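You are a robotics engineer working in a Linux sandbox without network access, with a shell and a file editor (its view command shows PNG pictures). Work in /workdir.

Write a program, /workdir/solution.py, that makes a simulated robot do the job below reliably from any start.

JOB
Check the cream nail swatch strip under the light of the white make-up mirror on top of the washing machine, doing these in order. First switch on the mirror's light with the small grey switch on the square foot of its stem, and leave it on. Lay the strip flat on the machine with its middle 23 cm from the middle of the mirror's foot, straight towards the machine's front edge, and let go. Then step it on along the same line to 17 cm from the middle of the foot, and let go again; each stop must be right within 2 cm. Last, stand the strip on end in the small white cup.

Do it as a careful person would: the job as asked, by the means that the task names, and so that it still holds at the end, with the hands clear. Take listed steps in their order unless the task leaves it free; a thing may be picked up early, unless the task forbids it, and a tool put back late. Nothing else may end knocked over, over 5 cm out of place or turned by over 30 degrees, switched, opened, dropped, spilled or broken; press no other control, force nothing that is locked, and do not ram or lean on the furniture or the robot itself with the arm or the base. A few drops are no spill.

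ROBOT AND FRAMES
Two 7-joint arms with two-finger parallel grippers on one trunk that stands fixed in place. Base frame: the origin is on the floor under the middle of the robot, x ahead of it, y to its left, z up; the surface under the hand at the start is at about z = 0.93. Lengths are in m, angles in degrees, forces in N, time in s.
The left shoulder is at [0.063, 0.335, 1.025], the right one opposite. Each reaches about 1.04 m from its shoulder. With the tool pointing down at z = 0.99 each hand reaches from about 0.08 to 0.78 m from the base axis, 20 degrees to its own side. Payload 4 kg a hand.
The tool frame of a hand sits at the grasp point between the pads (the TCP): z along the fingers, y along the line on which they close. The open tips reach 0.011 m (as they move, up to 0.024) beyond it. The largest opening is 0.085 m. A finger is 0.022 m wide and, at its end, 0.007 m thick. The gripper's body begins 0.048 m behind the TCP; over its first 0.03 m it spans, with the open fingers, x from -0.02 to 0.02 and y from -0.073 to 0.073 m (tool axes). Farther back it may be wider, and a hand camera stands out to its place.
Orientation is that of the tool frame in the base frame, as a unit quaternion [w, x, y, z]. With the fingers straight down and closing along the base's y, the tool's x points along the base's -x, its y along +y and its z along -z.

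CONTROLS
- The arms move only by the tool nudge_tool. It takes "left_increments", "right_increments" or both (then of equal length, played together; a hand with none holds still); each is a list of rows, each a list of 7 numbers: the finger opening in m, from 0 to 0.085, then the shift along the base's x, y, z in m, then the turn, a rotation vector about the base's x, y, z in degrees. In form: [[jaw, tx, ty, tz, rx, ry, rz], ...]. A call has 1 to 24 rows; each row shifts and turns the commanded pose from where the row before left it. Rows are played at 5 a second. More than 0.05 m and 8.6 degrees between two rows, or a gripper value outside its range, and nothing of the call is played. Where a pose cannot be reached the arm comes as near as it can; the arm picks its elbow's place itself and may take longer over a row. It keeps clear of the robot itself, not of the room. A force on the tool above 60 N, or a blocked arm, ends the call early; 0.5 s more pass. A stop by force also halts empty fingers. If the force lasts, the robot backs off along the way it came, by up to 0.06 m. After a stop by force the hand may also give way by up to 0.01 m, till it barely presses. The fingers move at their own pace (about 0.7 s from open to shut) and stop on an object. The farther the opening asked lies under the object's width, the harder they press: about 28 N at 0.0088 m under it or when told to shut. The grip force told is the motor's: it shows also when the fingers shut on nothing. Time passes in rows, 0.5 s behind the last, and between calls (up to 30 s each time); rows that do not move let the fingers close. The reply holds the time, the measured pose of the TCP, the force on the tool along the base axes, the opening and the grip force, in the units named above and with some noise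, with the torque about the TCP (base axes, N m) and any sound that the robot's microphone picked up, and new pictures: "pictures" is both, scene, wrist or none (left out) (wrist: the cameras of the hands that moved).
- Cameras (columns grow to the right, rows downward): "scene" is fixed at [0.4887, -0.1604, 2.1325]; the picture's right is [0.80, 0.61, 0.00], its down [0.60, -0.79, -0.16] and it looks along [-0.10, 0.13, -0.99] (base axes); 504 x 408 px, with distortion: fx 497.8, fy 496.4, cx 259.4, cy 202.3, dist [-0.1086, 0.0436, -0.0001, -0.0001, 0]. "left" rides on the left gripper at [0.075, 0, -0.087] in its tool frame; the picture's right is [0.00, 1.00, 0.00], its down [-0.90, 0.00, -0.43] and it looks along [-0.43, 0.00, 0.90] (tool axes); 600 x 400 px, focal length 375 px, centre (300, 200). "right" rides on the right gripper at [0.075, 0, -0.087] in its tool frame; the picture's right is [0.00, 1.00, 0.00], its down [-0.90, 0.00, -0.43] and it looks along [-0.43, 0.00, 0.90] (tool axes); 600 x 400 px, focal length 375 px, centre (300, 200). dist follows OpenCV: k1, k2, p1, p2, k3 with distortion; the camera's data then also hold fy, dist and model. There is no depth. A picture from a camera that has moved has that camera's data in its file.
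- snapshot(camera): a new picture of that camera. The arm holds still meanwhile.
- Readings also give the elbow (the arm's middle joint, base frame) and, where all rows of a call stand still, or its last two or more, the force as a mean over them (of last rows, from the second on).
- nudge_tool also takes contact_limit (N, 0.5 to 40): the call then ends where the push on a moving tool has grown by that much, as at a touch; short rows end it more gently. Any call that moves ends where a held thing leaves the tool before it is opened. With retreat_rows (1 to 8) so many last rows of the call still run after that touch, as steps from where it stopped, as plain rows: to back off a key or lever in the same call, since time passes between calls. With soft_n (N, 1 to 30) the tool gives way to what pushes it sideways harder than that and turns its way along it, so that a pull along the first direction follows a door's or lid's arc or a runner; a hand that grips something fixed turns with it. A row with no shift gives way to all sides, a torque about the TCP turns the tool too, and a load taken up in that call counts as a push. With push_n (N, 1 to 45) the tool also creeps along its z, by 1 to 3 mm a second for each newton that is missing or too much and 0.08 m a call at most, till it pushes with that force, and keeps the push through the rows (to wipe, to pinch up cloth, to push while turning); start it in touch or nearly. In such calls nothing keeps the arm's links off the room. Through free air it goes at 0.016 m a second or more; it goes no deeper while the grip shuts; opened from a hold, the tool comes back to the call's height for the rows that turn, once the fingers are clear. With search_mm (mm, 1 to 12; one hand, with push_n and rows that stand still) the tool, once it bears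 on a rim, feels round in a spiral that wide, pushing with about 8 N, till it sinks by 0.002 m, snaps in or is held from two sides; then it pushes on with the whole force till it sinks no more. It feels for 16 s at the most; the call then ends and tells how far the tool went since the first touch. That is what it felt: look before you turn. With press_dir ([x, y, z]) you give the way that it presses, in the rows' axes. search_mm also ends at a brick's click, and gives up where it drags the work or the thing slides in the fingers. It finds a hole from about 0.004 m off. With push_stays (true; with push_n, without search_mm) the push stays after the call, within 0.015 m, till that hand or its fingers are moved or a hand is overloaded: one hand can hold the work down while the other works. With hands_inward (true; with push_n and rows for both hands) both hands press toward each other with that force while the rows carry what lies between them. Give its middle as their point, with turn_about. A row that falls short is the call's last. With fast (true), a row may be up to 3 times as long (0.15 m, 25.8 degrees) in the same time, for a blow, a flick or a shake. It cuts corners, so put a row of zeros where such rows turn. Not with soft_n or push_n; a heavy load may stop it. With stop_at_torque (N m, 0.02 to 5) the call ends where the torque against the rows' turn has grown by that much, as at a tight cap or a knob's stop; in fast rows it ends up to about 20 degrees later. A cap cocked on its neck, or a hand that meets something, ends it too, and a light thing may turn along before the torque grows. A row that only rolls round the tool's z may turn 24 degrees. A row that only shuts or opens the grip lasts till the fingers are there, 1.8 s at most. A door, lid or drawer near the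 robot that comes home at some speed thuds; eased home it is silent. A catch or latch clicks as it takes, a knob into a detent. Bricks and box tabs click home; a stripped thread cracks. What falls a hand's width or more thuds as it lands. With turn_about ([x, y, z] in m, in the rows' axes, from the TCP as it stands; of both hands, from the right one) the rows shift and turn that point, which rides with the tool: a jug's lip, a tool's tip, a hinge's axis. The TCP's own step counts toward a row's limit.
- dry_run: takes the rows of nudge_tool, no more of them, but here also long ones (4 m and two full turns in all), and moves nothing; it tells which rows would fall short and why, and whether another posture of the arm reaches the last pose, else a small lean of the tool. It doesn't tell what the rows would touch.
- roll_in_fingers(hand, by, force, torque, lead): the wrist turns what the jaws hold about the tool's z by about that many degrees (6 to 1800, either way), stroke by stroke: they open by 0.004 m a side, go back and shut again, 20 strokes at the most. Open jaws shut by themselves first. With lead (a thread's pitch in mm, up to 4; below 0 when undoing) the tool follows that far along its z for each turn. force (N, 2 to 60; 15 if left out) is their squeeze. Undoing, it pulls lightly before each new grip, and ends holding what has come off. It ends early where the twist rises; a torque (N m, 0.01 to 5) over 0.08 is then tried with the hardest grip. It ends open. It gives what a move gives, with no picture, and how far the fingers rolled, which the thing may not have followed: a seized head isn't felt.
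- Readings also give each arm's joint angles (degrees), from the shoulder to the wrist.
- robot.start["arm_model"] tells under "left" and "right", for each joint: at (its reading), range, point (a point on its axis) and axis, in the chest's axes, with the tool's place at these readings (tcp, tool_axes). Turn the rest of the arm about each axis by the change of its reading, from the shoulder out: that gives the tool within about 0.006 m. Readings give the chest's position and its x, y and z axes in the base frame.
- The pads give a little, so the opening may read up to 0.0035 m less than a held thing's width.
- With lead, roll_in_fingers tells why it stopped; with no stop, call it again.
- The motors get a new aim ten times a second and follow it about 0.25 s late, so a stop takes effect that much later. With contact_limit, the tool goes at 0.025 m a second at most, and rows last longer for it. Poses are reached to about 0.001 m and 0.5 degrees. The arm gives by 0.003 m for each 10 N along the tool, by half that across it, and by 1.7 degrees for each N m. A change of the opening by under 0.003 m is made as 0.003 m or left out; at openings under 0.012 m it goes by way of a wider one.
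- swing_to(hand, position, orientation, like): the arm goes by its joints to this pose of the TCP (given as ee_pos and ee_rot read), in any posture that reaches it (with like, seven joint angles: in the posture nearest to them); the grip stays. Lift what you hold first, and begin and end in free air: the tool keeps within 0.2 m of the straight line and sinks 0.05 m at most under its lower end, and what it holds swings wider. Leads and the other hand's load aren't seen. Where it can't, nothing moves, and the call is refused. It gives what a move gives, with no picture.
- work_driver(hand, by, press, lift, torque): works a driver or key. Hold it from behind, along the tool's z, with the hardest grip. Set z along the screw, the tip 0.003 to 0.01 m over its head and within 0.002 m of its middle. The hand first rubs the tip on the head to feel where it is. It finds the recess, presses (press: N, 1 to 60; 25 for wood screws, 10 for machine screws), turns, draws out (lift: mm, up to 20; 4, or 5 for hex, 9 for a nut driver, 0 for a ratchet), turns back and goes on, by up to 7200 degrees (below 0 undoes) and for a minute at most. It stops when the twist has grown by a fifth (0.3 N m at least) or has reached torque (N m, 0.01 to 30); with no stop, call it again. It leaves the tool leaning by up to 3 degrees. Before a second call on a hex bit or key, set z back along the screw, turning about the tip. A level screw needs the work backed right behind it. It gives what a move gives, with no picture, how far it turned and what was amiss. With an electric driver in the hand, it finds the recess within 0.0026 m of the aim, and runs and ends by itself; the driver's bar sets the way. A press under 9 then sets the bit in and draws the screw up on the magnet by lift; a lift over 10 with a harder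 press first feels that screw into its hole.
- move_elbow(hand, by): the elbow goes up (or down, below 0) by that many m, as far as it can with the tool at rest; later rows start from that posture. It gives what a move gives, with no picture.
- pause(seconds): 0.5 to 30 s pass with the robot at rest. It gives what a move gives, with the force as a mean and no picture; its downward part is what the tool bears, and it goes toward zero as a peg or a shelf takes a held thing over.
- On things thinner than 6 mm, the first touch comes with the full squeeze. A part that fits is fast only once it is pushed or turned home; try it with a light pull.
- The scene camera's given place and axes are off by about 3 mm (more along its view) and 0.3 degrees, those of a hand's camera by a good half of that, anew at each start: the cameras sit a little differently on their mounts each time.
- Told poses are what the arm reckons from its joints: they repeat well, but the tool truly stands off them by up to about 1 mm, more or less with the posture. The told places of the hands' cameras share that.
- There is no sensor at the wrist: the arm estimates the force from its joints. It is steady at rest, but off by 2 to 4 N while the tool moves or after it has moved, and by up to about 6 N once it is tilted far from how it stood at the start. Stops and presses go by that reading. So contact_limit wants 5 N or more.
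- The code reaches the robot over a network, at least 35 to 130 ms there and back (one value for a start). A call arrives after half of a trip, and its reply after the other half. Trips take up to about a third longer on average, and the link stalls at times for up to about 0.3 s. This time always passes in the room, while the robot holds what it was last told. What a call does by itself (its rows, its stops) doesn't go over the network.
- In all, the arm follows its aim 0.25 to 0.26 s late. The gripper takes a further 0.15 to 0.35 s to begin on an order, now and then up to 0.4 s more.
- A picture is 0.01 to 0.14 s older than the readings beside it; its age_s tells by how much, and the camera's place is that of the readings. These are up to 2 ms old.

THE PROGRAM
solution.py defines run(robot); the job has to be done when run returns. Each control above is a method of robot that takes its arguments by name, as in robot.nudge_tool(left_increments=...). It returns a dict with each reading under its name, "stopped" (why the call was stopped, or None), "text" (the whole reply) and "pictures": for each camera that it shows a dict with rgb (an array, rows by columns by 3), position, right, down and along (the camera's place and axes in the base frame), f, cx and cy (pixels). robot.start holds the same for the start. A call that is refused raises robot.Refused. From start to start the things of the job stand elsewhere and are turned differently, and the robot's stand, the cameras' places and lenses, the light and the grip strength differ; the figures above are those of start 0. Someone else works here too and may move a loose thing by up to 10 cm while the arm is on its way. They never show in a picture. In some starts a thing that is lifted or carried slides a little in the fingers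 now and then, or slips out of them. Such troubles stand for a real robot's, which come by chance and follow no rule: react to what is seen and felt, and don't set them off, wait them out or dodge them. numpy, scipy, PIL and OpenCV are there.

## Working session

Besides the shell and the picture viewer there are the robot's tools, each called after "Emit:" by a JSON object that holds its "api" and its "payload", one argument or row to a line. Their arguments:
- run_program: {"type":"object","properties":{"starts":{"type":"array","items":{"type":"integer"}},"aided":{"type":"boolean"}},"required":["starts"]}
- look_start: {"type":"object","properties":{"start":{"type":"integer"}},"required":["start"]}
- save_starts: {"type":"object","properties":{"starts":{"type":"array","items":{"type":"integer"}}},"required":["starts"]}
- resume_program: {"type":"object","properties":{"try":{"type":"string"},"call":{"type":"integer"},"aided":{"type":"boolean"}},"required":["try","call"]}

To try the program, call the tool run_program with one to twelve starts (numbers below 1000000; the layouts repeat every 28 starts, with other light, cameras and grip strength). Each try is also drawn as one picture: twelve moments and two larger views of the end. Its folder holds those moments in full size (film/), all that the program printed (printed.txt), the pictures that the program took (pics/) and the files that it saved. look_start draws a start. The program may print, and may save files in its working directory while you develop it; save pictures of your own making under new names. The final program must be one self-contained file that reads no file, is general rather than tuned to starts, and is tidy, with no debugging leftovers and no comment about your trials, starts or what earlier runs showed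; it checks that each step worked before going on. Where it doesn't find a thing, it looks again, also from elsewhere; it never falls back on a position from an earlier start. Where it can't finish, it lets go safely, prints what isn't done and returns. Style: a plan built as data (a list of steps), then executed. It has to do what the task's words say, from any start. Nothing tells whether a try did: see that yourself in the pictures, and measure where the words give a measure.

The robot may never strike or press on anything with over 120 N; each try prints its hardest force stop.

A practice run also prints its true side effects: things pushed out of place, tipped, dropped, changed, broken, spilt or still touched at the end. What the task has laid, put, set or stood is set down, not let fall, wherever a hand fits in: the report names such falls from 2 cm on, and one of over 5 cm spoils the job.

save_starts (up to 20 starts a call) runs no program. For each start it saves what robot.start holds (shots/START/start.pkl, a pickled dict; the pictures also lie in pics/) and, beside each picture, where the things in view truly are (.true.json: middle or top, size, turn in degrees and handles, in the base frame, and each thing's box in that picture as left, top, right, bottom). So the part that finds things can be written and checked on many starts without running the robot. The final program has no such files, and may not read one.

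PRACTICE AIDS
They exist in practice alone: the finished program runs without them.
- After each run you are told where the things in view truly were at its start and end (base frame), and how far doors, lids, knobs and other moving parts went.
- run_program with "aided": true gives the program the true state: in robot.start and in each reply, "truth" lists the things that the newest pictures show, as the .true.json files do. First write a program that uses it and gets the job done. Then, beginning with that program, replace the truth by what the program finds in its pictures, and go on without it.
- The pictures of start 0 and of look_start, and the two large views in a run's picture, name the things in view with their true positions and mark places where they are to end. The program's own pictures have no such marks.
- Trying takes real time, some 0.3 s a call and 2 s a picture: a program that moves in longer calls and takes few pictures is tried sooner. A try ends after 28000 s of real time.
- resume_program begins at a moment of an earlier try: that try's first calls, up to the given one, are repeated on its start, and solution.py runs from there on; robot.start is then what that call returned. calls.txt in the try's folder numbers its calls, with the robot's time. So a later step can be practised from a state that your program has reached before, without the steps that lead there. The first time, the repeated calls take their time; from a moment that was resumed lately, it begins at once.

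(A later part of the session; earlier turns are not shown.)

View /workdir/m1.png

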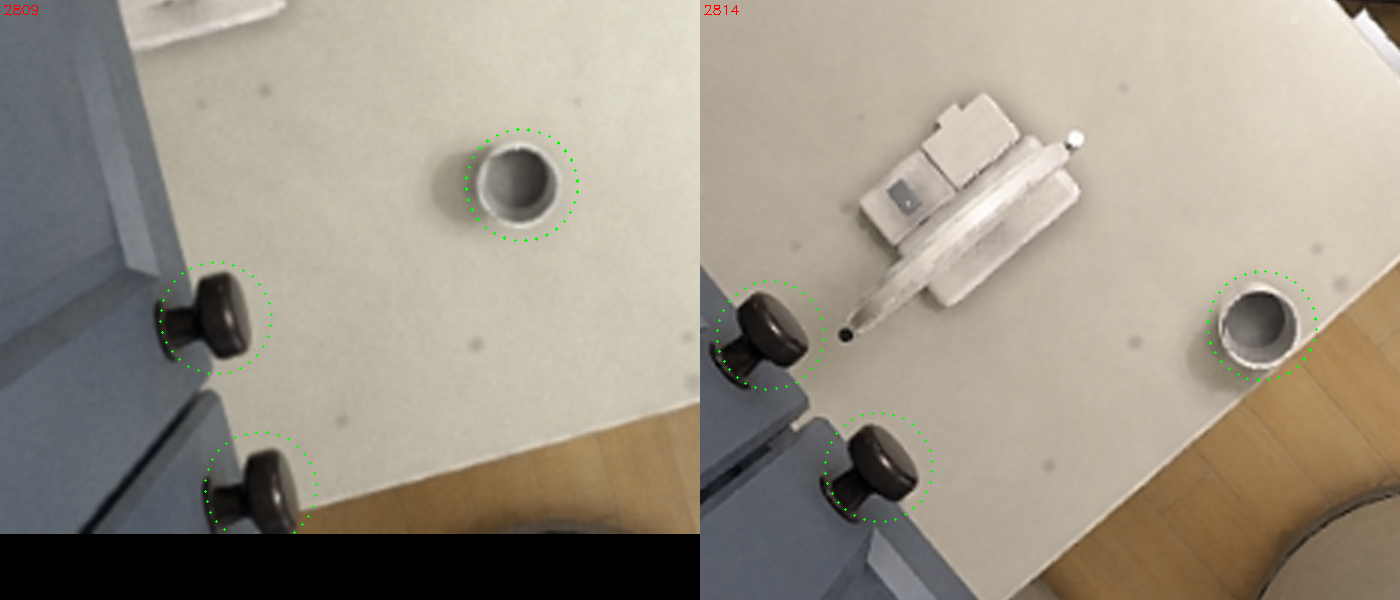

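```bash
cd /workdir && md5sum solution.py final_v2.py && wc -l src/*.py && cat src/1_base.py src/2_see.py
```

```text
a9546edea8969d75cf3390ac7160b9cf  solution.py
a9546edea8969d75cf3390ac7160b9cf  final_v2.py
  108 src/1_base.py
  300 src/2_see.py
   77 src/3_arm.py
  225 src/4_plan.py
  469 src/5_job.py
 1179 total
"""Check a nail swatch strip under a make-up mirror's light, then stand it in a cup.

The job is the list of steps in PLAN. Things are found by fitting outlines of
their shapes to the pictures, and a move is first tried on a model of the arm
and of what stands around it. Lengths are in m and angles in radians.

A place is (x, y, yaw) on the machine's top. A stance is a tool pose given as
(x, y, z, azimuth, lean, roll): the fingers lean from straight down towards the
azimuth, and with no roll the hand's camera is on that side, too.
"""
import contextlib
import copy
import itertools
from collections import namedtuple

import cv2
import numpy as np
from scipy import fft, ndimage
from scipy.spatial.transform import Rotation

HANDS = ("left", "right")
UP = np.array([0.0, 0.0, 1.0])
TOP = 0.93                                  # height of the machine's top
STRIP = np.array([0.100, 0.030, 0.014])     # length, width, thickness
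CUP_HEIGHT, CUP_RADIUS, CUP_FLOOR = 0.075, 0.030, 0.008
# In the mirror's frame: origin under the foot, y towards the stem.
FOOT_MIDDLE = np.array([0.0, -0.004, 0.0])
ROCKER_ON_END = np.array([0.037, -0.023, 0.032])
HEAD_CENTRE = np.array([0.0, 0.025, 0.200])
WIDE, AROUND_STRIP, SHUT = 0.085, 0.046, 0.0    # finger openings
LIFT = 0.03                                 # how high the strip is carried
POSE_SCALE = np.array([1, 1, 1, 0.3, 0.3, 0.3])     # weighs shifts against turns


class Setback(Exception):
    """Something didn't go as planned; the step may be tried again."""


# ---------------------------------------------------------------- geometry

def frame(position=(0, 0, 0), axes=np.eye(3)):
    """Rigid transform(s) as 4 x 4 matrices."""
    position, axes = np.asarray(position, float), np.asarray(axes, float)
    shape = np.broadcast_shapes(position.shape[:-1], axes.shape[:-2])
    pose = np.zeros(shape + (4, 4))
    pose[..., :3, :3], pose[..., :3, 3], pose[..., 3, 3] = axes, position, 1
    return pose


def columns(*values):
    return np.stack(np.broadcast_arrays(*values), -1).astype(float)


def grid(*axes):
    return np.array(list(itertools.product(*axes)), float)


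def turn(order, *angles):
    """Rotation matrices from intrinsic Euler angles."""
    angles = columns(*angles)
    matrices = Rotation.from_euler(order, angles.reshape(-1, len(order))).as_matrix()
    return matrices.reshape(angles.shape[:-1] + (3, 3))


def standing(place):
    """The frame(s) of place(s) on the machine's top."""
    x, y, yaw = np.moveaxis(np.asarray(place, float), -1, 0)
    return frame(columns(x, y, TOP), turn("Z", yaw))


def tool_pose(stance):
    azimuth, lean, roll = np.moveaxis(stance[..., 3:], -1, 0)
    return frame(stance[..., :3], turn("ZYZ", azimuth, np.pi - lean, np.pi + roll))


def stance_near(pose, stance):
    """Of the stances that give a pose, the one nearest to a given stance."""
    fingers = pose[:3, 2]
    azimuth = stance[3] + wrapped(np.arctan2(fingers[1], fingers[0]) - stance[3], np.pi)
    lean = np.arctan2(fingers[:2] @ heading(azimuth), -fingers[2])
    rest = turn("ZY", azimuth, np.pi - lean).T @ pose[:3, :3]
    roll = stance[5] + wrapped(np.arctan2(-rest[1, 0], -rest[0, 0]) - stance[5])
    return np.r_[pose[:3, 3], azimuth, lean, roll]


def carried(pose, points):
    """Points (m, 3) given in a frame or in n frames, in the base frame."""
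    return points @ np.swapaxes(pose[..., :3, :3], -1, -2) + pose[..., None, :3, 3]


def difference(start, goal):
    """Shifts and rotation vectors (n, 6) that lead from n poses to n others."""
    spin = goal[:, :3, :3] @ np.swapaxes(start[:, :3, :3], 1, 2)
    return np.c_[goal[:, :3, 3] - start[:, :3, 3], Rotation.from_matrix(spin).as_rotvec()]


def heading(yaw):
    return columns(np.cos(yaw), np.sin(yaw))


def wrapped(angle, period=2 * np.pi):
    return (angle + period / 2) % period - period / 2


def apart(a, b):
    return float(np.hypot(a[0] - b[0], a[1] - b[1]))


# -------------------------------------------------------------- perception

class View:
    """A picture as log brightness, yellowness and redness, with its camera."""

    def __init__(self, picture):
        self.camera = picture
        self.eye = np.asarray(picture["position"], float)
        self.axes = np.array([picture[k] for k in ("right", "down", "along")], float)
        rgb = cv2.GaussianBlur(np.asarray(picture["rgb"], np.float32), (0, 0), 0.7)
        red, green, blue = np.moveaxis(np.log(rgb + 6), -1, 0)
        self.light = (red + green + blue) / 3
        self.yellow = (red + green) / 2 - blue
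        self.red = red - green
        self.clear = np.ones(self.light.shape, np.float32)

    def project(self, points):
        camera = self.camera
        x, y, depth = np.moveaxis((points - self.eye) @ self.axes.T, -1, 0)
        ahead = np.maximum(depth, 1e-3)
        x, y = x / ahead, y / ahead
        if "dist" in camera:
            k1, k2, p1, p2, k3 = camera["dist"]
            r = np.minimum(x * x + y * y, 1.0)
            gain = 1 + r * (k1 + r * (k2 + r * k3))
            x, y = (x * gain + 2 * p1 * x * y + p2 * (r + 2 * x * x),
                    y * gain + 2 * p2 * x * y + p1 * (r + 2 * y * y))
        return (camera["cx"] + camera["f"] * x - 0.5,
                camera["cy"] + camera.get("fy", camera["f"]) * y - 0.5, depth)

    def sample(self, points, *layers):
        """The layers' values at the points, then whether the points can be seen."""
        u, v = (np.float32(np.clip(a, -9, 9999)).reshape(-1, a.shape[-1])
                for a in self.project(points)[:2])
        values = [cv2.remap(layer, u, v, cv2.INTER_LINEAR, borderMode=cv2.BORDER_REPLICATE)
                  for layer in layers]
        values.append(cv2.remap(self.clear, u, v, cv2.INTER_LINEAR) > 0.99)
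        return [a.reshape(points.shape[:-1]) for a in values]

    def colour(self, pose, points):
        """Median light, yellowness and redness at a frame's points in sight, or NaN."""
        *layers, seen = self.sample(carried(pose, points), self.light, self.yellow, self.red)
        if seen.sum() < 5:
            return np.full(3, np.nan)
        return np.array([np.median(layer[seen]) for layer in layers])

    def hide_spheres(self, centres, radii):
        for u, v, depth, radius in zip(*self.project(centres), radii):
            if depth > radius + 0.01 and abs(u) + abs(v) < 3000:
                size = self.camera["f"] * radius / depth
                cv2.circle(self.clear, (round(u), round(v)), int(size + 1), 0, -1)

    def hide_hull(self, points):
        u, v, depth = self.project(points)
        corners = np.clip(np.c_[u, v][depth > 0.01], -5000, 5000)
        if len(corners) > 2:
            cv2.fillConvexPoly(self.clear, cv2.convexHull(np.int32(corners)), 0)

    def without(self, points):
        """A copy in which the hull of these points is hidden."""
        view = copy.copy(self)
        view.clear = self.clear.copy()
        view.hide_hull(points)
        return view


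def outline(corners, height, weight=1.0, tint=0.0, closed=True, near_side=False, spacing=0.004):
    """Points along a level path that has its lighter side on the left.

    A row holds a point, the way to the lighter side, a weight, whether the point
    only shows to a camera on its darker side, and how much yellow counts as light.
    """
    corners = np.array(corners, float)
    rows = []
    for a, b in zip(corners, np.roll(corners, -1, 0) if closed else corners[1:]):
        length = np.linalg.norm(b - a)
        count = max(1, round(length / spacing))
        along = (b - a) / length
        rows += [[*(a + (b - a) * (k + 0.5) / count), height, -along[1], along[0], 0,
                  weight * length / count, near_side, tint] for k in range(count)]
    return np.array(rows)


def rectangle(x0, x1, y0, y1):
    return [(x0, y0), (x1, y0), (x1, y1), (x0, y1)]


def square(place, reach):
    """The bounds (x0, x1, y0, y1) round a place."""
    return np.repeat(place[:2], 2) + reach * np.array([-1, 1, -1, 1])


def circle(radius, count=32):
    return radius * heading(np.arange(count) * 2 * np.pi / count)


def ring(radius, height):
    return columns(*circle(radius).T, height)


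def patch(x0, x1, y0, y1, height):
    return grid(np.linspace(x0, x1, 7), np.linspace(y0, y1, 5), [height])


def head_rim(radius, y):
    """A circle round the mirror head's middle, in the mirror's frame."""
    x, z = circle(radius, 48).T
    return HEAD_CENTRE + columns(x, y, z)


HEAD = np.vstack([head_rim(0.097, -0.012), head_rim(0.097, 0.012)])
LID = patch(-0.05, -0.01, -0.05, -0.025, 0.027)     # of the battery box in the mirror's foot


def looks_cream(view, pose):
    """The strip's face is yellower than its label, or a little yellower than the top."""
    face = view.colour(pose, patch(-0.005, 0.042, -0.008, 0.008, STRIP[2]))
    label = view.colour(pose, patch(-0.04, -0.02, -0.008, 0.008, STRIP[2]))
    beside = grid(np.linspace(-0.005, 0.042, 7), (-0.038, -0.03, 0.03, 0.038), [0])
    light, yellow, _ = face - view.colour(pose, beside)
    return 0.06 < face[1] - label[1] < 0.25 or (0.025 < yellow < 0.09 and abs(light) < 0.25)


def looks_cream_on_side(view, pose):
    """The strip's upturned side is a little yellower than the top."""
    side = view.colour(pose, patch(-0.04, 0.04, -0.002, 0.002, STRIP[1]))
    beside = view.colour(pose, grid(np.linspace(-0.04, 0.04, 7), (-0.045, -0.038, 0.038, 0.045), [0]))
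    return 0.005 < side[1] - beside[1] < 0.12


def looks_like_mirror(view, pose):
    """The rocker is a grey spot on the white foot."""
    rocker = view.colour(pose, ring(0.004, 0.029) + (0.037, -0.034, 0))
    around = view.colour(pose, ring(0.021, 0.022) + (0.037, -0.034, 0))
    lid = view.colour(pose, LID)
    return 0.15 < around[0] - rocker[0] and 0.22 < lid[0] - rocker[0] < 1.3 and lid[1] < 0.35


def looks_like_cup(view, pose):
    """A grey inside within a light rim."""
    inside, rim = (view.colour(pose, ring(radius, CUP_HEIGHT)) for radius in (0.016, 0.029))
    return 0.08 < rim[0] - inside[0] < 1.6 and rim[0] > 4.3 and inside[2] < 0.15


def looks_red(view, pose):
    return view.colour(pose, ring(0.008, 0.018))[2] > 0.4


def looks_white(view, pose):
    return view.colour(pose, patch(0.03, 0.3, -0.28, 0.28, 0))[1] < 0.35


# edges: outline rows; yaws: the turns to try; cell: how finely to search; least: the
# lowest fits believed, of the whole outline and of its weakest side; test: a colour
# check, which isn't needed where the weakest side fits better than sure; screen: corners
# of a part of the thing that may hide its outline; wary: how much better the outline has
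# to fit for the share of it that is hidden.
Shape = namedtuple("Shape", "edges yaws cell least test sure screen wary", defaults=(1.0, None, 0.0))

STRIP_EDGES = np.vstack([
    outline(rectangle(-0.049, 0.049, -0.015, 0.015), 0.012, tint=3),
    outline(rectangle(-0.049, 0.049, -0.015, 0.015), 0.0, 0.5, tint=3, near_side=True)])
LABEL_EDGES = outline(rectangle(-0.0445, -0.0145, -0.012, 0.012), 0.015, 0.8, tint=-3)

SHAPES = {
    "machine": Shape(outline([(0.4, 0.325), (0, 0.325), (0, -0.325), (0.4, -0.325)], 0.0,
                             closed=False, spacing=0.01),
                     np.radians(np.arange(-30, 31, 1.5)), 0.005, (0.4, 0.1), looks_white),
    "mirror": Shape(np.vstack([
        outline(rectangle(0.030, 0.046, -0.048, -0.020)[::-1], 0.029, 2.5),
        outline([(-0.062, -0.057), (-0.040, -0.057), (-0.040, -0.065), (-0.020, -0.065),
                 (-0.020, -0.057), (0.001, -0.057), (0.001, -0.013), (-0.062, -0.013)], 0.027),
        outline([(0.005, -0.057), (0.069, -0.057), (0.069, -0.011), (0.005, -0.011)], 0.019, 0.6,
                closed=False),
        outline(rectangle(-0.070, 0.069, -0.007, 0.056), 0.019, 0.6),
    ]), np.radians(np.arange(-180, 180, 5)), 0.002, (0.44, 0.0), looks_like_mirror, 0.58, HEAD, 0.33),
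    "pot": Shape(outline(circle(0.022)[::-1], 0.018), np.zeros(1), 0.002, (0.4, 0.0), looks_red),
    "cup": Shape(outline(circle(0.0266)[::-1], CUP_HEIGHT), np.zeros(1), 0.002,
                 (0.67, 0.35), looks_like_cup),
    "strip": Shape(np.vstack([STRIP_EDGES, LABEL_EDGES]), np.radians(np.arange(-180, 180, 5)), 0.002,
                   (0.46, -0.15), looks_cream, 0.58, wary=0.2),
}
# How a strip that has fallen may lie.
STRIP_FACE_DOWN = Shape(STRIP_EDGES, np.radians(np.arange(-90, 90, 5)), 0.002,
                        (0.64, 0.2), test=None, sure=0.2, wary=0.4)
STRIP_ON_SIDE = Shape(outline(rectangle(-0.0485, 0.0485, -0.006, 0.006), 0.0295, tint=3),
                      np.radians(np.arange(-90, 90, 5)), 0.002,
                      (0.56, 0.38), looks_cream_on_side, wary=0.4)

Sighting = namedtuple("Sighting", "shape place fit weakest seen")


def edge_scores(view, edges, poses, reach):
    """For each pose and outline point: how well it lies on an edge (to 1), its weight,
    and whether it is in sight."""
    points = carried(poses, edges[:, :3])
    across = edges[:, 3:6] @ np.swapaxes(poses[:, :3, :3], 1, 2)
    light, yellow, seen = view.sample(np.array([points + reach * across, points - reach * across]),
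                                      view.light, view.yellow)
    sight = points - view.eye
    facing = (sight * across).sum(-1) > 0.1 * np.linalg.norm(sight, axis=-1)
    weight = edges[:, 6] * (facing | (edges[:, 7] == 0))
    step = np.subtract(*(light + edges[:, 8] * yellow))
    return step / (0.06 + np.abs(step)), weight / weight.sum(1, keepdims=True), seen.all(0)


def settle(view, shape, guess):
    """Climb from a guessed place to the one where the outline fits best."""
    guess = np.array(guess, float)
    if shape.screen is not None:
        view = view.without(carried(standing(guess), shape.screen))
    pixel = np.linalg.norm(standing(guess)[:3, 3] - view.eye) / view.camera["f"]
    spin = shape.cell / np.abs(shape.edges[:, :2]).max() if len(shape.yaws) > 1 else 0
    moves = grid(*[(0, -s, s) if s else (0,) for s in (shape.cell, shape.cell, spin)])
    for scale in (1.0, 0.5, 0.25, 0.1):
        reach = max(1.3 * pixel, shape.cell * scale, 0.001)
        for _ in range(8):
            nearby = guess + scale * moves
            score, weight, seen = edge_scores(view, shape.edges, standing(nearby), reach)
            fit = (score * weight * seen).sum(1) / np.maximum((weight * seen).sum(1), 0.6)
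            best = np.argmax(fit)
            guess = nearby[best]
            if best == 0:
                break
    score, weight, seen = score[best], weight[best], seen[best]
    side = np.rint(np.arctan2(shape.edges[:, 4], shape.edges[:, 3]) * 2 / np.pi) % 4
    sides = [np.average(score[seen], weights=(weight * (side == k))[seen]) for k in range(4)
             if weight[seen & (side == k)].sum() > 0.4 * weight[side == k].sum()]
    return Sighting(shape, guess, fit[best], min(sides, default=0.0), weight[seen].sum())


def likely_places(view, shape, bounds, count=10):
    """Places within (x0, x1, y0, y1) where the outline correlates best with the picture."""
    edges = shape.edges[shape.edges[:, 7] == 0]
    border = np.hypot(edges[:, 0], edges[:, 1]).max() + 0.01
    xs, ys = (np.arange(low - border, high + border, shape.cell) for low, high in bounds.reshape(2, 2))
    level = columns(xs[:, None], ys, TOP + np.median(edges[:, 2]))
    light, yellow, seen = view.sample(level, view.light, view.yellow)
    size = [fft.next_fast_len(n) for n in light.shape]
    fits = np.zeros((len(shape.yaws),) + light.shape, np.float32)
    for tint in np.unique(edges[:, 8]):
        slope = sum(unit * ndimage.gaussian_filter(light + tint * yellow, 1.1, order)
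                    for unit, order in ((1, (1, 0)), (1j, (0, 1))))
        slope *= ndimage.binary_erosion(seen, iterations=2) / (0.015 + np.abs(slope))
        spectrum = fft.fft2(slope.astype(np.complex64), size)
        x, y, _, across_x, across_y, _, weight = edges[edges[:, 8] == tint, :7].T
        for fit, spin in zip(fits, np.exp(1j * shape.yaws)):
            spots = np.round((x + 1j * y) * spin / shape.cell)
            kernel = np.zeros(size, np.complex64)
            np.add.at(kernel, (spots.real.astype(int), spots.imag.astype(int)),
                      (across_x + 1j * across_y) * spin * weight)
            fit += fft.ifft2(spectrum * fft.fft2(kernel).conj()).real[:len(xs), :len(ys)]
    fits *= ((xs >= bounds[0]) & (xs <= bounds[1]))[:, None] & (ys >= bounds[2]) & (ys <= bounds[3])
    peaks = np.argwhere((fits == ndimage.maximum_filter(fits, 9, mode="wrap")) & (fits > 0))
    peaks = peaks[np.argsort(-fits[tuple(peaks.T)])[:count]]
    return [(xs[i], ys[j], shape.yaws[k]) for k, i, j in peaks]


def believable(view, sighting):
    shape, place, fit, weakest, seen = sighting
    return (seen > 0.5 and fit > shape.least[0] + shape.wary * (1 - seen) and weakest > shape.least[1]
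            and (weakest > shape.sure or shape.test(view, standing(place))))


def sightings(view, shape, bounds):
    """The believable sightings of a shape within bounds."""
    found = [settle(view, shape, place) for place in likely_places(view, shape, bounds)]
    inside = [s for s in found if ((bounds[::2] < s.place[:2]) & (s.place[:2] < bounds[1::2])).all()]
    return [s for s in inside if believable(view, s)]


def ring_is_lit(view, mirror):
    """Whether the ring on the head's face outshines the foot; None if it isn't in sight."""
    pose = standing(mirror)
    lights = [view.colour(pose, head_rim(radius, -0.008))[0] for radius in (0.075, 0.079, 0.083)]
    lead = np.max(lights) - view.colour(pose, LID)[0]
    return None if np.isnan(lead) else lead > -0.1


def stands_in_cup(view, cup):
    """Whether the strip's end shows over the cup's opening, yellower than the rim."""
    height = CUP_FLOOR + STRIP[0]
    cup = settle(view, SHAPES["cup"], cup)
    rim = view.colour(standing(cup.place), ring(0.029, CUP_HEIGHT))

    def is_cream(view, pose):
        light, yellow, _ = view.colour(pose, patch(-0.01, 0.01, -0.003, 0.003, height)) - rim
        return light > -0.15 and 0 < yellow < 0.2

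    end = Shape(outline(rectangle(-0.015, 0.015, -0.007, 0.007), height, tint=3),
                np.radians(np.arange(-90, 90, 15)), 0.002, (0.66, 0.45), is_cream, wary=0.5)
    return cup.fit > 0.4 and bool(sightings(view, end, square(cup.place, 0.026)))


# Corners of what hides other things from a camera; by the machine it is the wall cabinet.
HULLS = {"machine": [grid((0.39, 0.7), np.linspace(-1, 1, 21), (0.52, 0.67))],
         "strip": [grid((-0.053, 0.053), (-0.017, 0.017), (-0.003, 0.017))],
         "mirror": [HEAD, grid((-0.066, 0.066), (-0.055, 0.053), (0.0, 0.026))]}
```

```bash
cd /workdir && cat src/3_arm.py src/4_plan.py
```

```text
# ---------------------------------------------------------- the arm's model

def tip_reach(opening):
    """How far the finger tips stand beyond the TCP; they swing on links."""
    return np.sqrt(0.0571 ** 2 - (opening / 2 - 0.005) ** 2) - 0.032


def hand_spheres(opening):
    """Spheres (x, y, z, radius) in the tool frame that cover fingers, hand and wrist."""
    tip, half = tip_reach(opening), opening / 2
    knuckle = np.array([0, 0.056 + 0.14 * half, -0.06 - 0.55 * half, 0.013])
    side = [(x, half + 0.0035, tip - back, 0.004)
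            for x in (-0.0075, 0, 0.0075) for back in np.linspace(0.0035, 0.035, 5)]
    side += [(x, half + 0.007, tip - back, 0.007)
             for x in (-0.004, 0.004) for back in (0.014, 0.024, 0.034)]
    side += [(x, half + 0.011, tip - 0.046, 0.011) for x in (-0.008, 0.008)]
    side += list(np.linspace((0, half + 0.024, tip - 0.048, 0.013), knuckle, 4))
    side += [(0, half + 0.006, tip - 0.06, 0.02), (0, 0.014, -0.072, 0.024)]
    side += [(-0.047, 0.01, z, 0.017) for z in (-0.084, -0.108)] + [(0.055, 0.03, -0.158, 0.024)]
    middle = [(0, 0, z, 0.042) for z in np.arange(-0.11, -0.3, -0.03)]
    middle += [(0.08, 0, -0.097, 0.022), (0.056, 0, -0.115, 0.014), (0.06, 0, -0.158, 0.024)]
    return np.vstack([side, np.multiply(side, (1, -1, 1, 1)), middle])


STRIP_SPHERES = grid(np.linspace(-0.045, 0.045, 7), (-0.01, 0.01), [0.006], [0.006])
# The frame of a strip that lies on its side, in that of its place.
ON_SIDE = frame((0, STRIP[2] / 2, STRIP[1] / 2), turn("X", np.pi / 2))


class Arm:
    """One arm's kinematics. Its methods take n postures (n, 7) at once."""

    def __init__(self, start, hand):
        model = start["arm_model"][hand]
        chest = frame(start["chest position"], np.transpose(start["chest axes"]))
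        self.rest = np.radians(model["at"])
        self.limits = np.radians(model["range"])
        self.points = carried(chest, np.array(model["point"]))
        self.axes = np.array(model["axis"]) @ chest[:3, :3].T
        self.axes /= np.linalg.norm(self.axes, axis=1, keepdims=True)
        tool_axes = Rotation.from_matrix(np.transpose(model["tool_axes"])).as_matrix()
        self.tool = chest @ frame(model["tcp"], tool_axes)

    def forward(self, postures):
        """The tool's poses, then a point on and the direction of each joint's axis."""
        axes, origin, points, directions = np.eye(3), np.zeros((len(postures), 3)), [], []
        for point, axis, angle in zip(self.points, self.axes, (postures - self.rest).T):
            cross, angle = np.cross(np.eye(3), axis), angle[:, None, None]
            points.append(axes @ point + origin)
            axes = axes @ (np.eye(3) + np.sin(angle) * cross + (1 - np.cos(angle)) * (cross @ cross))
            directions.append(axes @ axis)
            origin = points[-1] - axes @ point
        return frame(origin, axes) @ self.tool, np.stack(points, 1), np.stack(directions, 1)

    def follow(self, postures, goals):
        """The postures that reach nearby poses with the least motion, and what they miss by."""
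        for _ in range(3):
            tools, points, axes = self.forward(postures)
            miss = POSE_SCALE * difference(tools, goals)
            effect = POSE_SCALE * np.dstack([np.cross(axes, tools[:, None, :3, 3] - points), axes])
            damped = np.swapaxes(effect, 1, 2) @ effect + 1e-4 * np.eye(6)
            postures = postures + (effect @ np.linalg.solve(damped, miss[..., None]))[..., 0]
        return postures, np.linalg.norm(miss, axis=1)

    def spheres(self, postures, opening, held=None):
        """Centres (n, m, 3) and radii (m) of spheres on the arm and on a strip held so."""
        tools, points, _ = self.forward(postures)
        hand = hand_spheres(opening)
        centres = [carried(tools, hand[:, :3])]
        centres += [np.linspace(points[:, a], points[:, a + 2], 7, axis=1)[:, 1:] for a in (1, 3)]
        radii = [hand[:, 3], np.full(12, 0.06)]
        if held is not None:
            centres.append(carried(tools @ held, STRIP_SPHERES[:, :3]))
            radii.append(STRIP_SPHERES[:, 3])
        return np.concatenate(centres, 1), np.concatenate(radii)


# ---------------------------------------------------------------- planning

# A box in a thing's frame whose upright edges may be rounded, and the gaps to it
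# that a move needs and that it would like.
Solid = namedtuple("Solid", "pose half rounding need wish")


def block(x0, x1, y0, y1, z0, z1, need, wish):
    low, high = np.array([x0, y0, z0]), np.array([x1, y1, z1])
    return Solid(frame((low + high) / 2), (high - low) / 2, 0.0, need, wish)


def drum(pose, radius, half_height, need, wish):
    return Solid(pose, np.array([radius, radius, half_height]), radius, need, wish)


# The machine's frame has its origin at the middle of the top's front edge, x to the back.
SOLIDS = {
    "machine": [block(-0.04, 0.7, -1.0, 0.33, -1.0, -0.002, 0.0, 0.001),
                block(0.33, 0.7, -1.0, 1.0, 0.52, 1.2, 0.015, 0.05),      # wall cabinet
                block(0.64, 0.8, -1.0, 1.0, 0.0, 0.6, 0.0, 0.03),         # wall
                block(-1.0, 0.7, 0.68, 1.0, -1.0, 1.2, 0.01, 0.06)],      # heater and side wall
    "mirror": [block(-0.069, 0.069, -0.058, 0.056, 0.0, 0.027, 0.001, 0.006),
               block(-0.040, -0.020, -0.066, -0.05, 0.0, 0.027, 0.001, 0.006),
               drum(frame((0, 0.025, 0.07)), 0.008, 0.05, 0.005, 0.02),
               drum(frame(HEAD_CENTRE, turn("X", np.pi / 2)), 0.107, 0.012, 0.008, 0.04)],
    "cup": [drum(frame(UP * CUP_HEIGHT / 2), CUP_RADIUS, CUP_HEIGHT / 2, 0.005, 0.03)],
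    "pot": [drum(frame(UP * 0.009), 0.022, 0.009, 0.002, 0.015)],
}
POLE = drum(frame((-0.03, 0, 1.3)), 0.05, 0.5, 0.03, 0.08)

# A stretch of a route: where it ends, the fingers' opening, the frame of a held strip
# in the tool's, whether it may bend, and the thing that it is meant to enter.
Leg = namedtuple("Leg", "goal opening held bends enters", defaults=(None, False, None))
BENDS = np.array([(0, 0, 0), (-0.05, 0, 0), (0, 0.05, 0), (0, -0.05, 0), (0, 0, 0.06), (0, 0, 0.12),
                  (-0.1, 0, 0.05), (-0.2, 0, 0.05), (0, 0.12, 0.03), (0, -0.12, 0.03)])


def gaps(solid, centres, radii):
    """The gap between a solid and the nearest of each row of spheres."""
    local = (centres - np.float32(solid.pose[:3, 3])) @ np.float32(solid.pose[:3, :3])
    beyond = np.abs(local) - np.float32(solid.half - [solid.rounding, solid.rounding, 0])
    x, y, z = np.moveaxis(np.maximum(beyond, 0), -1, 0)
    side = np.maximum(np.sqrt(x * x + y * y) - np.float32(solid.rounding), 0)
    return (np.sqrt(side * side + z * z) - np.float32(radii)).min(-1)


def crowding(gap, need, wish):
    """A cost that is 0 from the gap wished for on, and endless under the one needed."""
    return np.where(gap < need, np.inf, np.maximum((wish - gap) / (wish - need), 0) ** 2)


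def path(start, goal, bend, shift, spin):
    """Stances from start to goal in steps of that size at most, bulging by bend."""
    change = np.abs(goal - start)
    count = max(np.max(np.linalg.norm(change[..., :3], axis=-1)
                       + 4 * np.linalg.norm(bend, axis=-1)) / shift,
                np.max(np.hypot(change[..., 3] + change[..., 5], change[..., 4])) / spin)
    share = np.linspace(0, 1, int(count) + 2).reshape((-1,) + (1,) * np.ndim(goal))
    stances = start + share * (goal - start)
    stances[..., :3] += 4 * share * (1 - share) * bend
    return stances


def try_leg(arm, solids, postures, starts, leg):
    """For n ways to go a leg: the costs, the postures at the end and the best bends."""
    bends = BENDS if leg.bends else BENDS[:1]
    ways = np.repeat(np.arange(len(postures)), len(bends))
    bends = np.tile(bends, (len(postures), 1))
    held = None if leg.held is None else leg.held[ways]
    solids = [solid for name, solid in solids if name != leg.enters]
    posture, cost = postures[ways], 2 * np.linalg.norm(bends, axis=1)
    spaces, slacks = [], []
    for pose in tool_pose(path(starts[ways], leg.goal[ways], bends, 0.05, 0.2)):
        previous, (posture, miss) = posture, arm.follow(posture, pose)
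        stride = np.abs(posture - previous).max(1)
        cost += np.where(miss < 0.003, 0.1 * stride + 5 * np.maximum(stride - 0.25, 0), np.inf)
        centres, radii = arm.spheres(posture, leg.opening, held)
        centres = np.float32(centres)
        spaces.append([gaps(solid, centres, radii) for solid in solids])
        slacks.append(np.minimum(posture - arm.limits[:, 0], arm.limits[:, 1] - posture).min(1))
    # A leg that begins in a tight spot may leave it.
    for solid, gap in zip(solids, np.moveaxis(spaces, 1, 0)):
        cost += crowding(gap[1:].min(0), np.minimum(solid.need, gap[0] - 0.001), solid.wish)
    cost += crowding(np.min(slacks[1:], 0), np.minimum(0.06, slacks[0] - 0.01), 0.4)
    best = np.arange(0, len(ways), len(ways) // len(postures))
    best = best + cost.reshape(len(postures), -1).argmin(1)
    return cost[best], posture[best], bends[best]


def try_route(arm, solids, posture, stance, legs, costs):
    """Add to the costs of n options what their legs cost from this posture and stance."""
    costs = costs.copy()
    postures, stances = np.tile(posture, (len(costs), 1)), np.tile(stance, (len(costs), 1))
    for leg in legs:
        live = np.flatnonzero(np.isfinite(costs))
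        if not len(live):
            break
        # Options that have been alike so far are tried once.
        _, unlike, copies = np.unique(np.c_[postures, leg.goal][live].round(5), axis=0,
                                      return_index=True, return_inverse=True)
        tried = live[unlike]
        part = leg._replace(goal=leg.goal[tried], held=None if leg.held is None else leg.held[tried])
        cost, ends, _ = try_leg(arm, solids, postures[tried], stances[tried], part)
        costs[live] += cost[copies.ravel()]
        postures[live], stances = ends[copies.ravel()], leg.goal
    return costs


def tips_at(point, azimuth, lean, opening):
    """The stance(s) with the lowest edge of the finger tips at a point."""
    stance = columns(*np.moveaxis(point, -1, 0), azimuth, lean, 0)
    edge = columns(-0.011 * np.sign(lean), 0, tip_reach(opening))
    stance[..., :3] -= (tool_pose(stance)[..., :3, :3] @ edge[..., None])[..., 0]
    return stance


def moved(stance, up=0.0, back=0.0, aside=0.0):
    """The stance(s) raised, drawn back along the fingers and shifted along their closing line."""
    axes = tool_pose(stance)[..., :3, :3]
    stance = stance.copy()
    stance[..., :3] += up * UP + (axes @ columns(0, aside, -back)[..., None])[..., 0]
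    return stance


def hover(stance):
    """From where the hand's camera sees the place of a stance well."""
    return moved(stance, up=0.04, back=0.075)


def pinch(place, azimuth, lean, along, aside):
    """The stances that pinch a strip lying at a place, that far off its middle,
    and the pinched strip's frame in the tool's."""
    azimuth = azimuth + wrapped(place[2], np.pi)
    spot = place[:2] + along[:, None] * heading(azimuth)
    stance = tips_at(columns(*spot.T, TOP + 0.0015), azimuth, lean, STRIP[1])
    held = np.linalg.inv(tool_pose(stance)) @ standing(columns(*place[:2], azimuth))
    return moved(stance, aside=aside), held


def roomy_places(places, count=5):
    """Places for the strip that lie clear of the other things and not far off, the best first."""
    others = [places[name] for name in ("mirror", "cup", "pot") if name in places]

    def merit(spot):
        return min(0.18, *(apart(spot, other) for other in others)) - 0.1 * apart(spot, places["strip"])

    spots = grid((0.12, 0.19, 0.26), np.linspace(-0.2, 0.2, 5), [0])
    spots = sorted(carried(standing(places["machine"]), spots), key=merit, reverse=True)
    return [np.r_[spot[:2], places["machine"][2]] for spot in spots[:count]]


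def upright_in(cup, held, azimuth, roll):
    """The stances at which a held strip stands on the cup's floor."""
    lean = np.pi / 2 - np.arctan2(held[..., 2, 0], held[..., 0, 0])
    stance = columns(cup[0], cup[1], TOP + CUP_FLOOR, azimuth, lean, roll)
    lower_end = carried(tool_pose(stance) @ held, STRIP[None] * [0.5, 0, 0.5])[:, 0]
    stance[:, :3] += stance[:, :3] - lower_end
    return stance


# A route turns the known places and n options into legs. Its first leg ends where
# the hand's camera sees the thing to be worked on.

def press_route(places, options):
    azimuth, lean = options.T
    spot = carried(standing(places["mirror"]), ROCKER_ON_END[None])[0]
    touch = tips_at(spot, azimuth, lean, SHUT)
    return [Leg(hover(touch), WIDE, bends=True), Leg(moved(touch, 0.008), SHUT), Leg(touch, SHUT)]


def pick_route(places, options):
    take, held = pinch(places["strip"], *options.T[:4])
    return [Leg(hover(take), WIDE, bends=True), Leg(moved(take, LIFT), AROUND_STRIP),
            Leg(take, AROUND_STRIP), Leg(moved(take, LIFT), STRIP[1], held)]


def lay_route(places, options):
    _, lean, along, _, azimuth = options.T
    put, held = pinch(places["stop"], azimuth, lean, along, 0.0)
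    return pick_route(places, options) + [
        Leg(moved(put, LIFT), STRIP[1], held, bends=True), Leg(put, AROUND_STRIP),
        Leg(moved(put, LIFT), AROUND_STRIP), Leg(hover(put), WIDE)]


def insert_route(places, options, held):
    azimuth, roll, aside = options.T[-3:]
    held = np.broadcast_to(held, (len(options), 4, 4))
    behind = places["cup"][:2] - 0.06 * heading(azimuth)
    watch = columns(*behind.T, TOP + CUP_HEIGHT + 0.115, azimuth, np.radians(42), roll)
    put = upright_in(places["cup"], held, azimuth, roll)
    return [Leg(moved(watch, aside=aside), STRIP[1], held, bends=True),
            Leg(moved(put, CUP_HEIGHT + 0.008), STRIP[1], held),
            Leg(put, AROUND_STRIP, enters="cup"), Leg(hover(put), WIDE, enters="cup")]


def cup_route(places, options):
    pick = pick_route(places, options)
    return pick + insert_route(places, options, pick[-1].held)


def options_of(*choices):
    """All combinations of (value, cost) choices, as rows of values and their summed costs."""
    values = grid(*[[value for value, _ in choice] for choice in choices])
    return values, grid(*[[cost for _, cost in choice] for choice in choices]).sum(1)


def angles(degrees, best=0.0, cost=0.0):
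    """Choices of an angle that cost so much for each degree off the best one."""
    return [(np.radians(value), cost * abs(value - best)) for value in degrees]


HALF_TURNS = angles((0, -180, 180), 0, 0.001)
OFF_CENTRE = [(0, 0), (-0.004, 0.6), (0.004, 0.6)]      # makes room for one of the fingers
INSERT_CHOICES = (angles(range(-120, 121, 20)), angles((-180, 180)), [(-0.06, 0), (0.06, 0)])
PRESS_OPTIONS = options_of(angles(range(-150, 151, 15), 45, 0.002),
                           angles((20, 30, 40, 50, 60), 35, 0.005))
LAY_OPTIONS = options_of(HALF_TURNS, angles((-15, 0, 15, 30, 45), 22, 0.003),
                         [(0, 0), (-0.02, 0.2), (0.02, 0.2), (-0.035, 0.8), (0.035, 0.8)],
                         OFF_CENTRE, HALF_TURNS + angles((-90, -45, 45, 90), 0, 0.04))
CUP_OPTIONS = options_of(HALF_TURNS, angles((30, 40, 48), 48, 0.04), [(-0.039, 0)], [(0, 0)],
                         *INSERT_CHOICES)
INSERT_OPTIONS = options_of(*INSERT_CHOICES)
```

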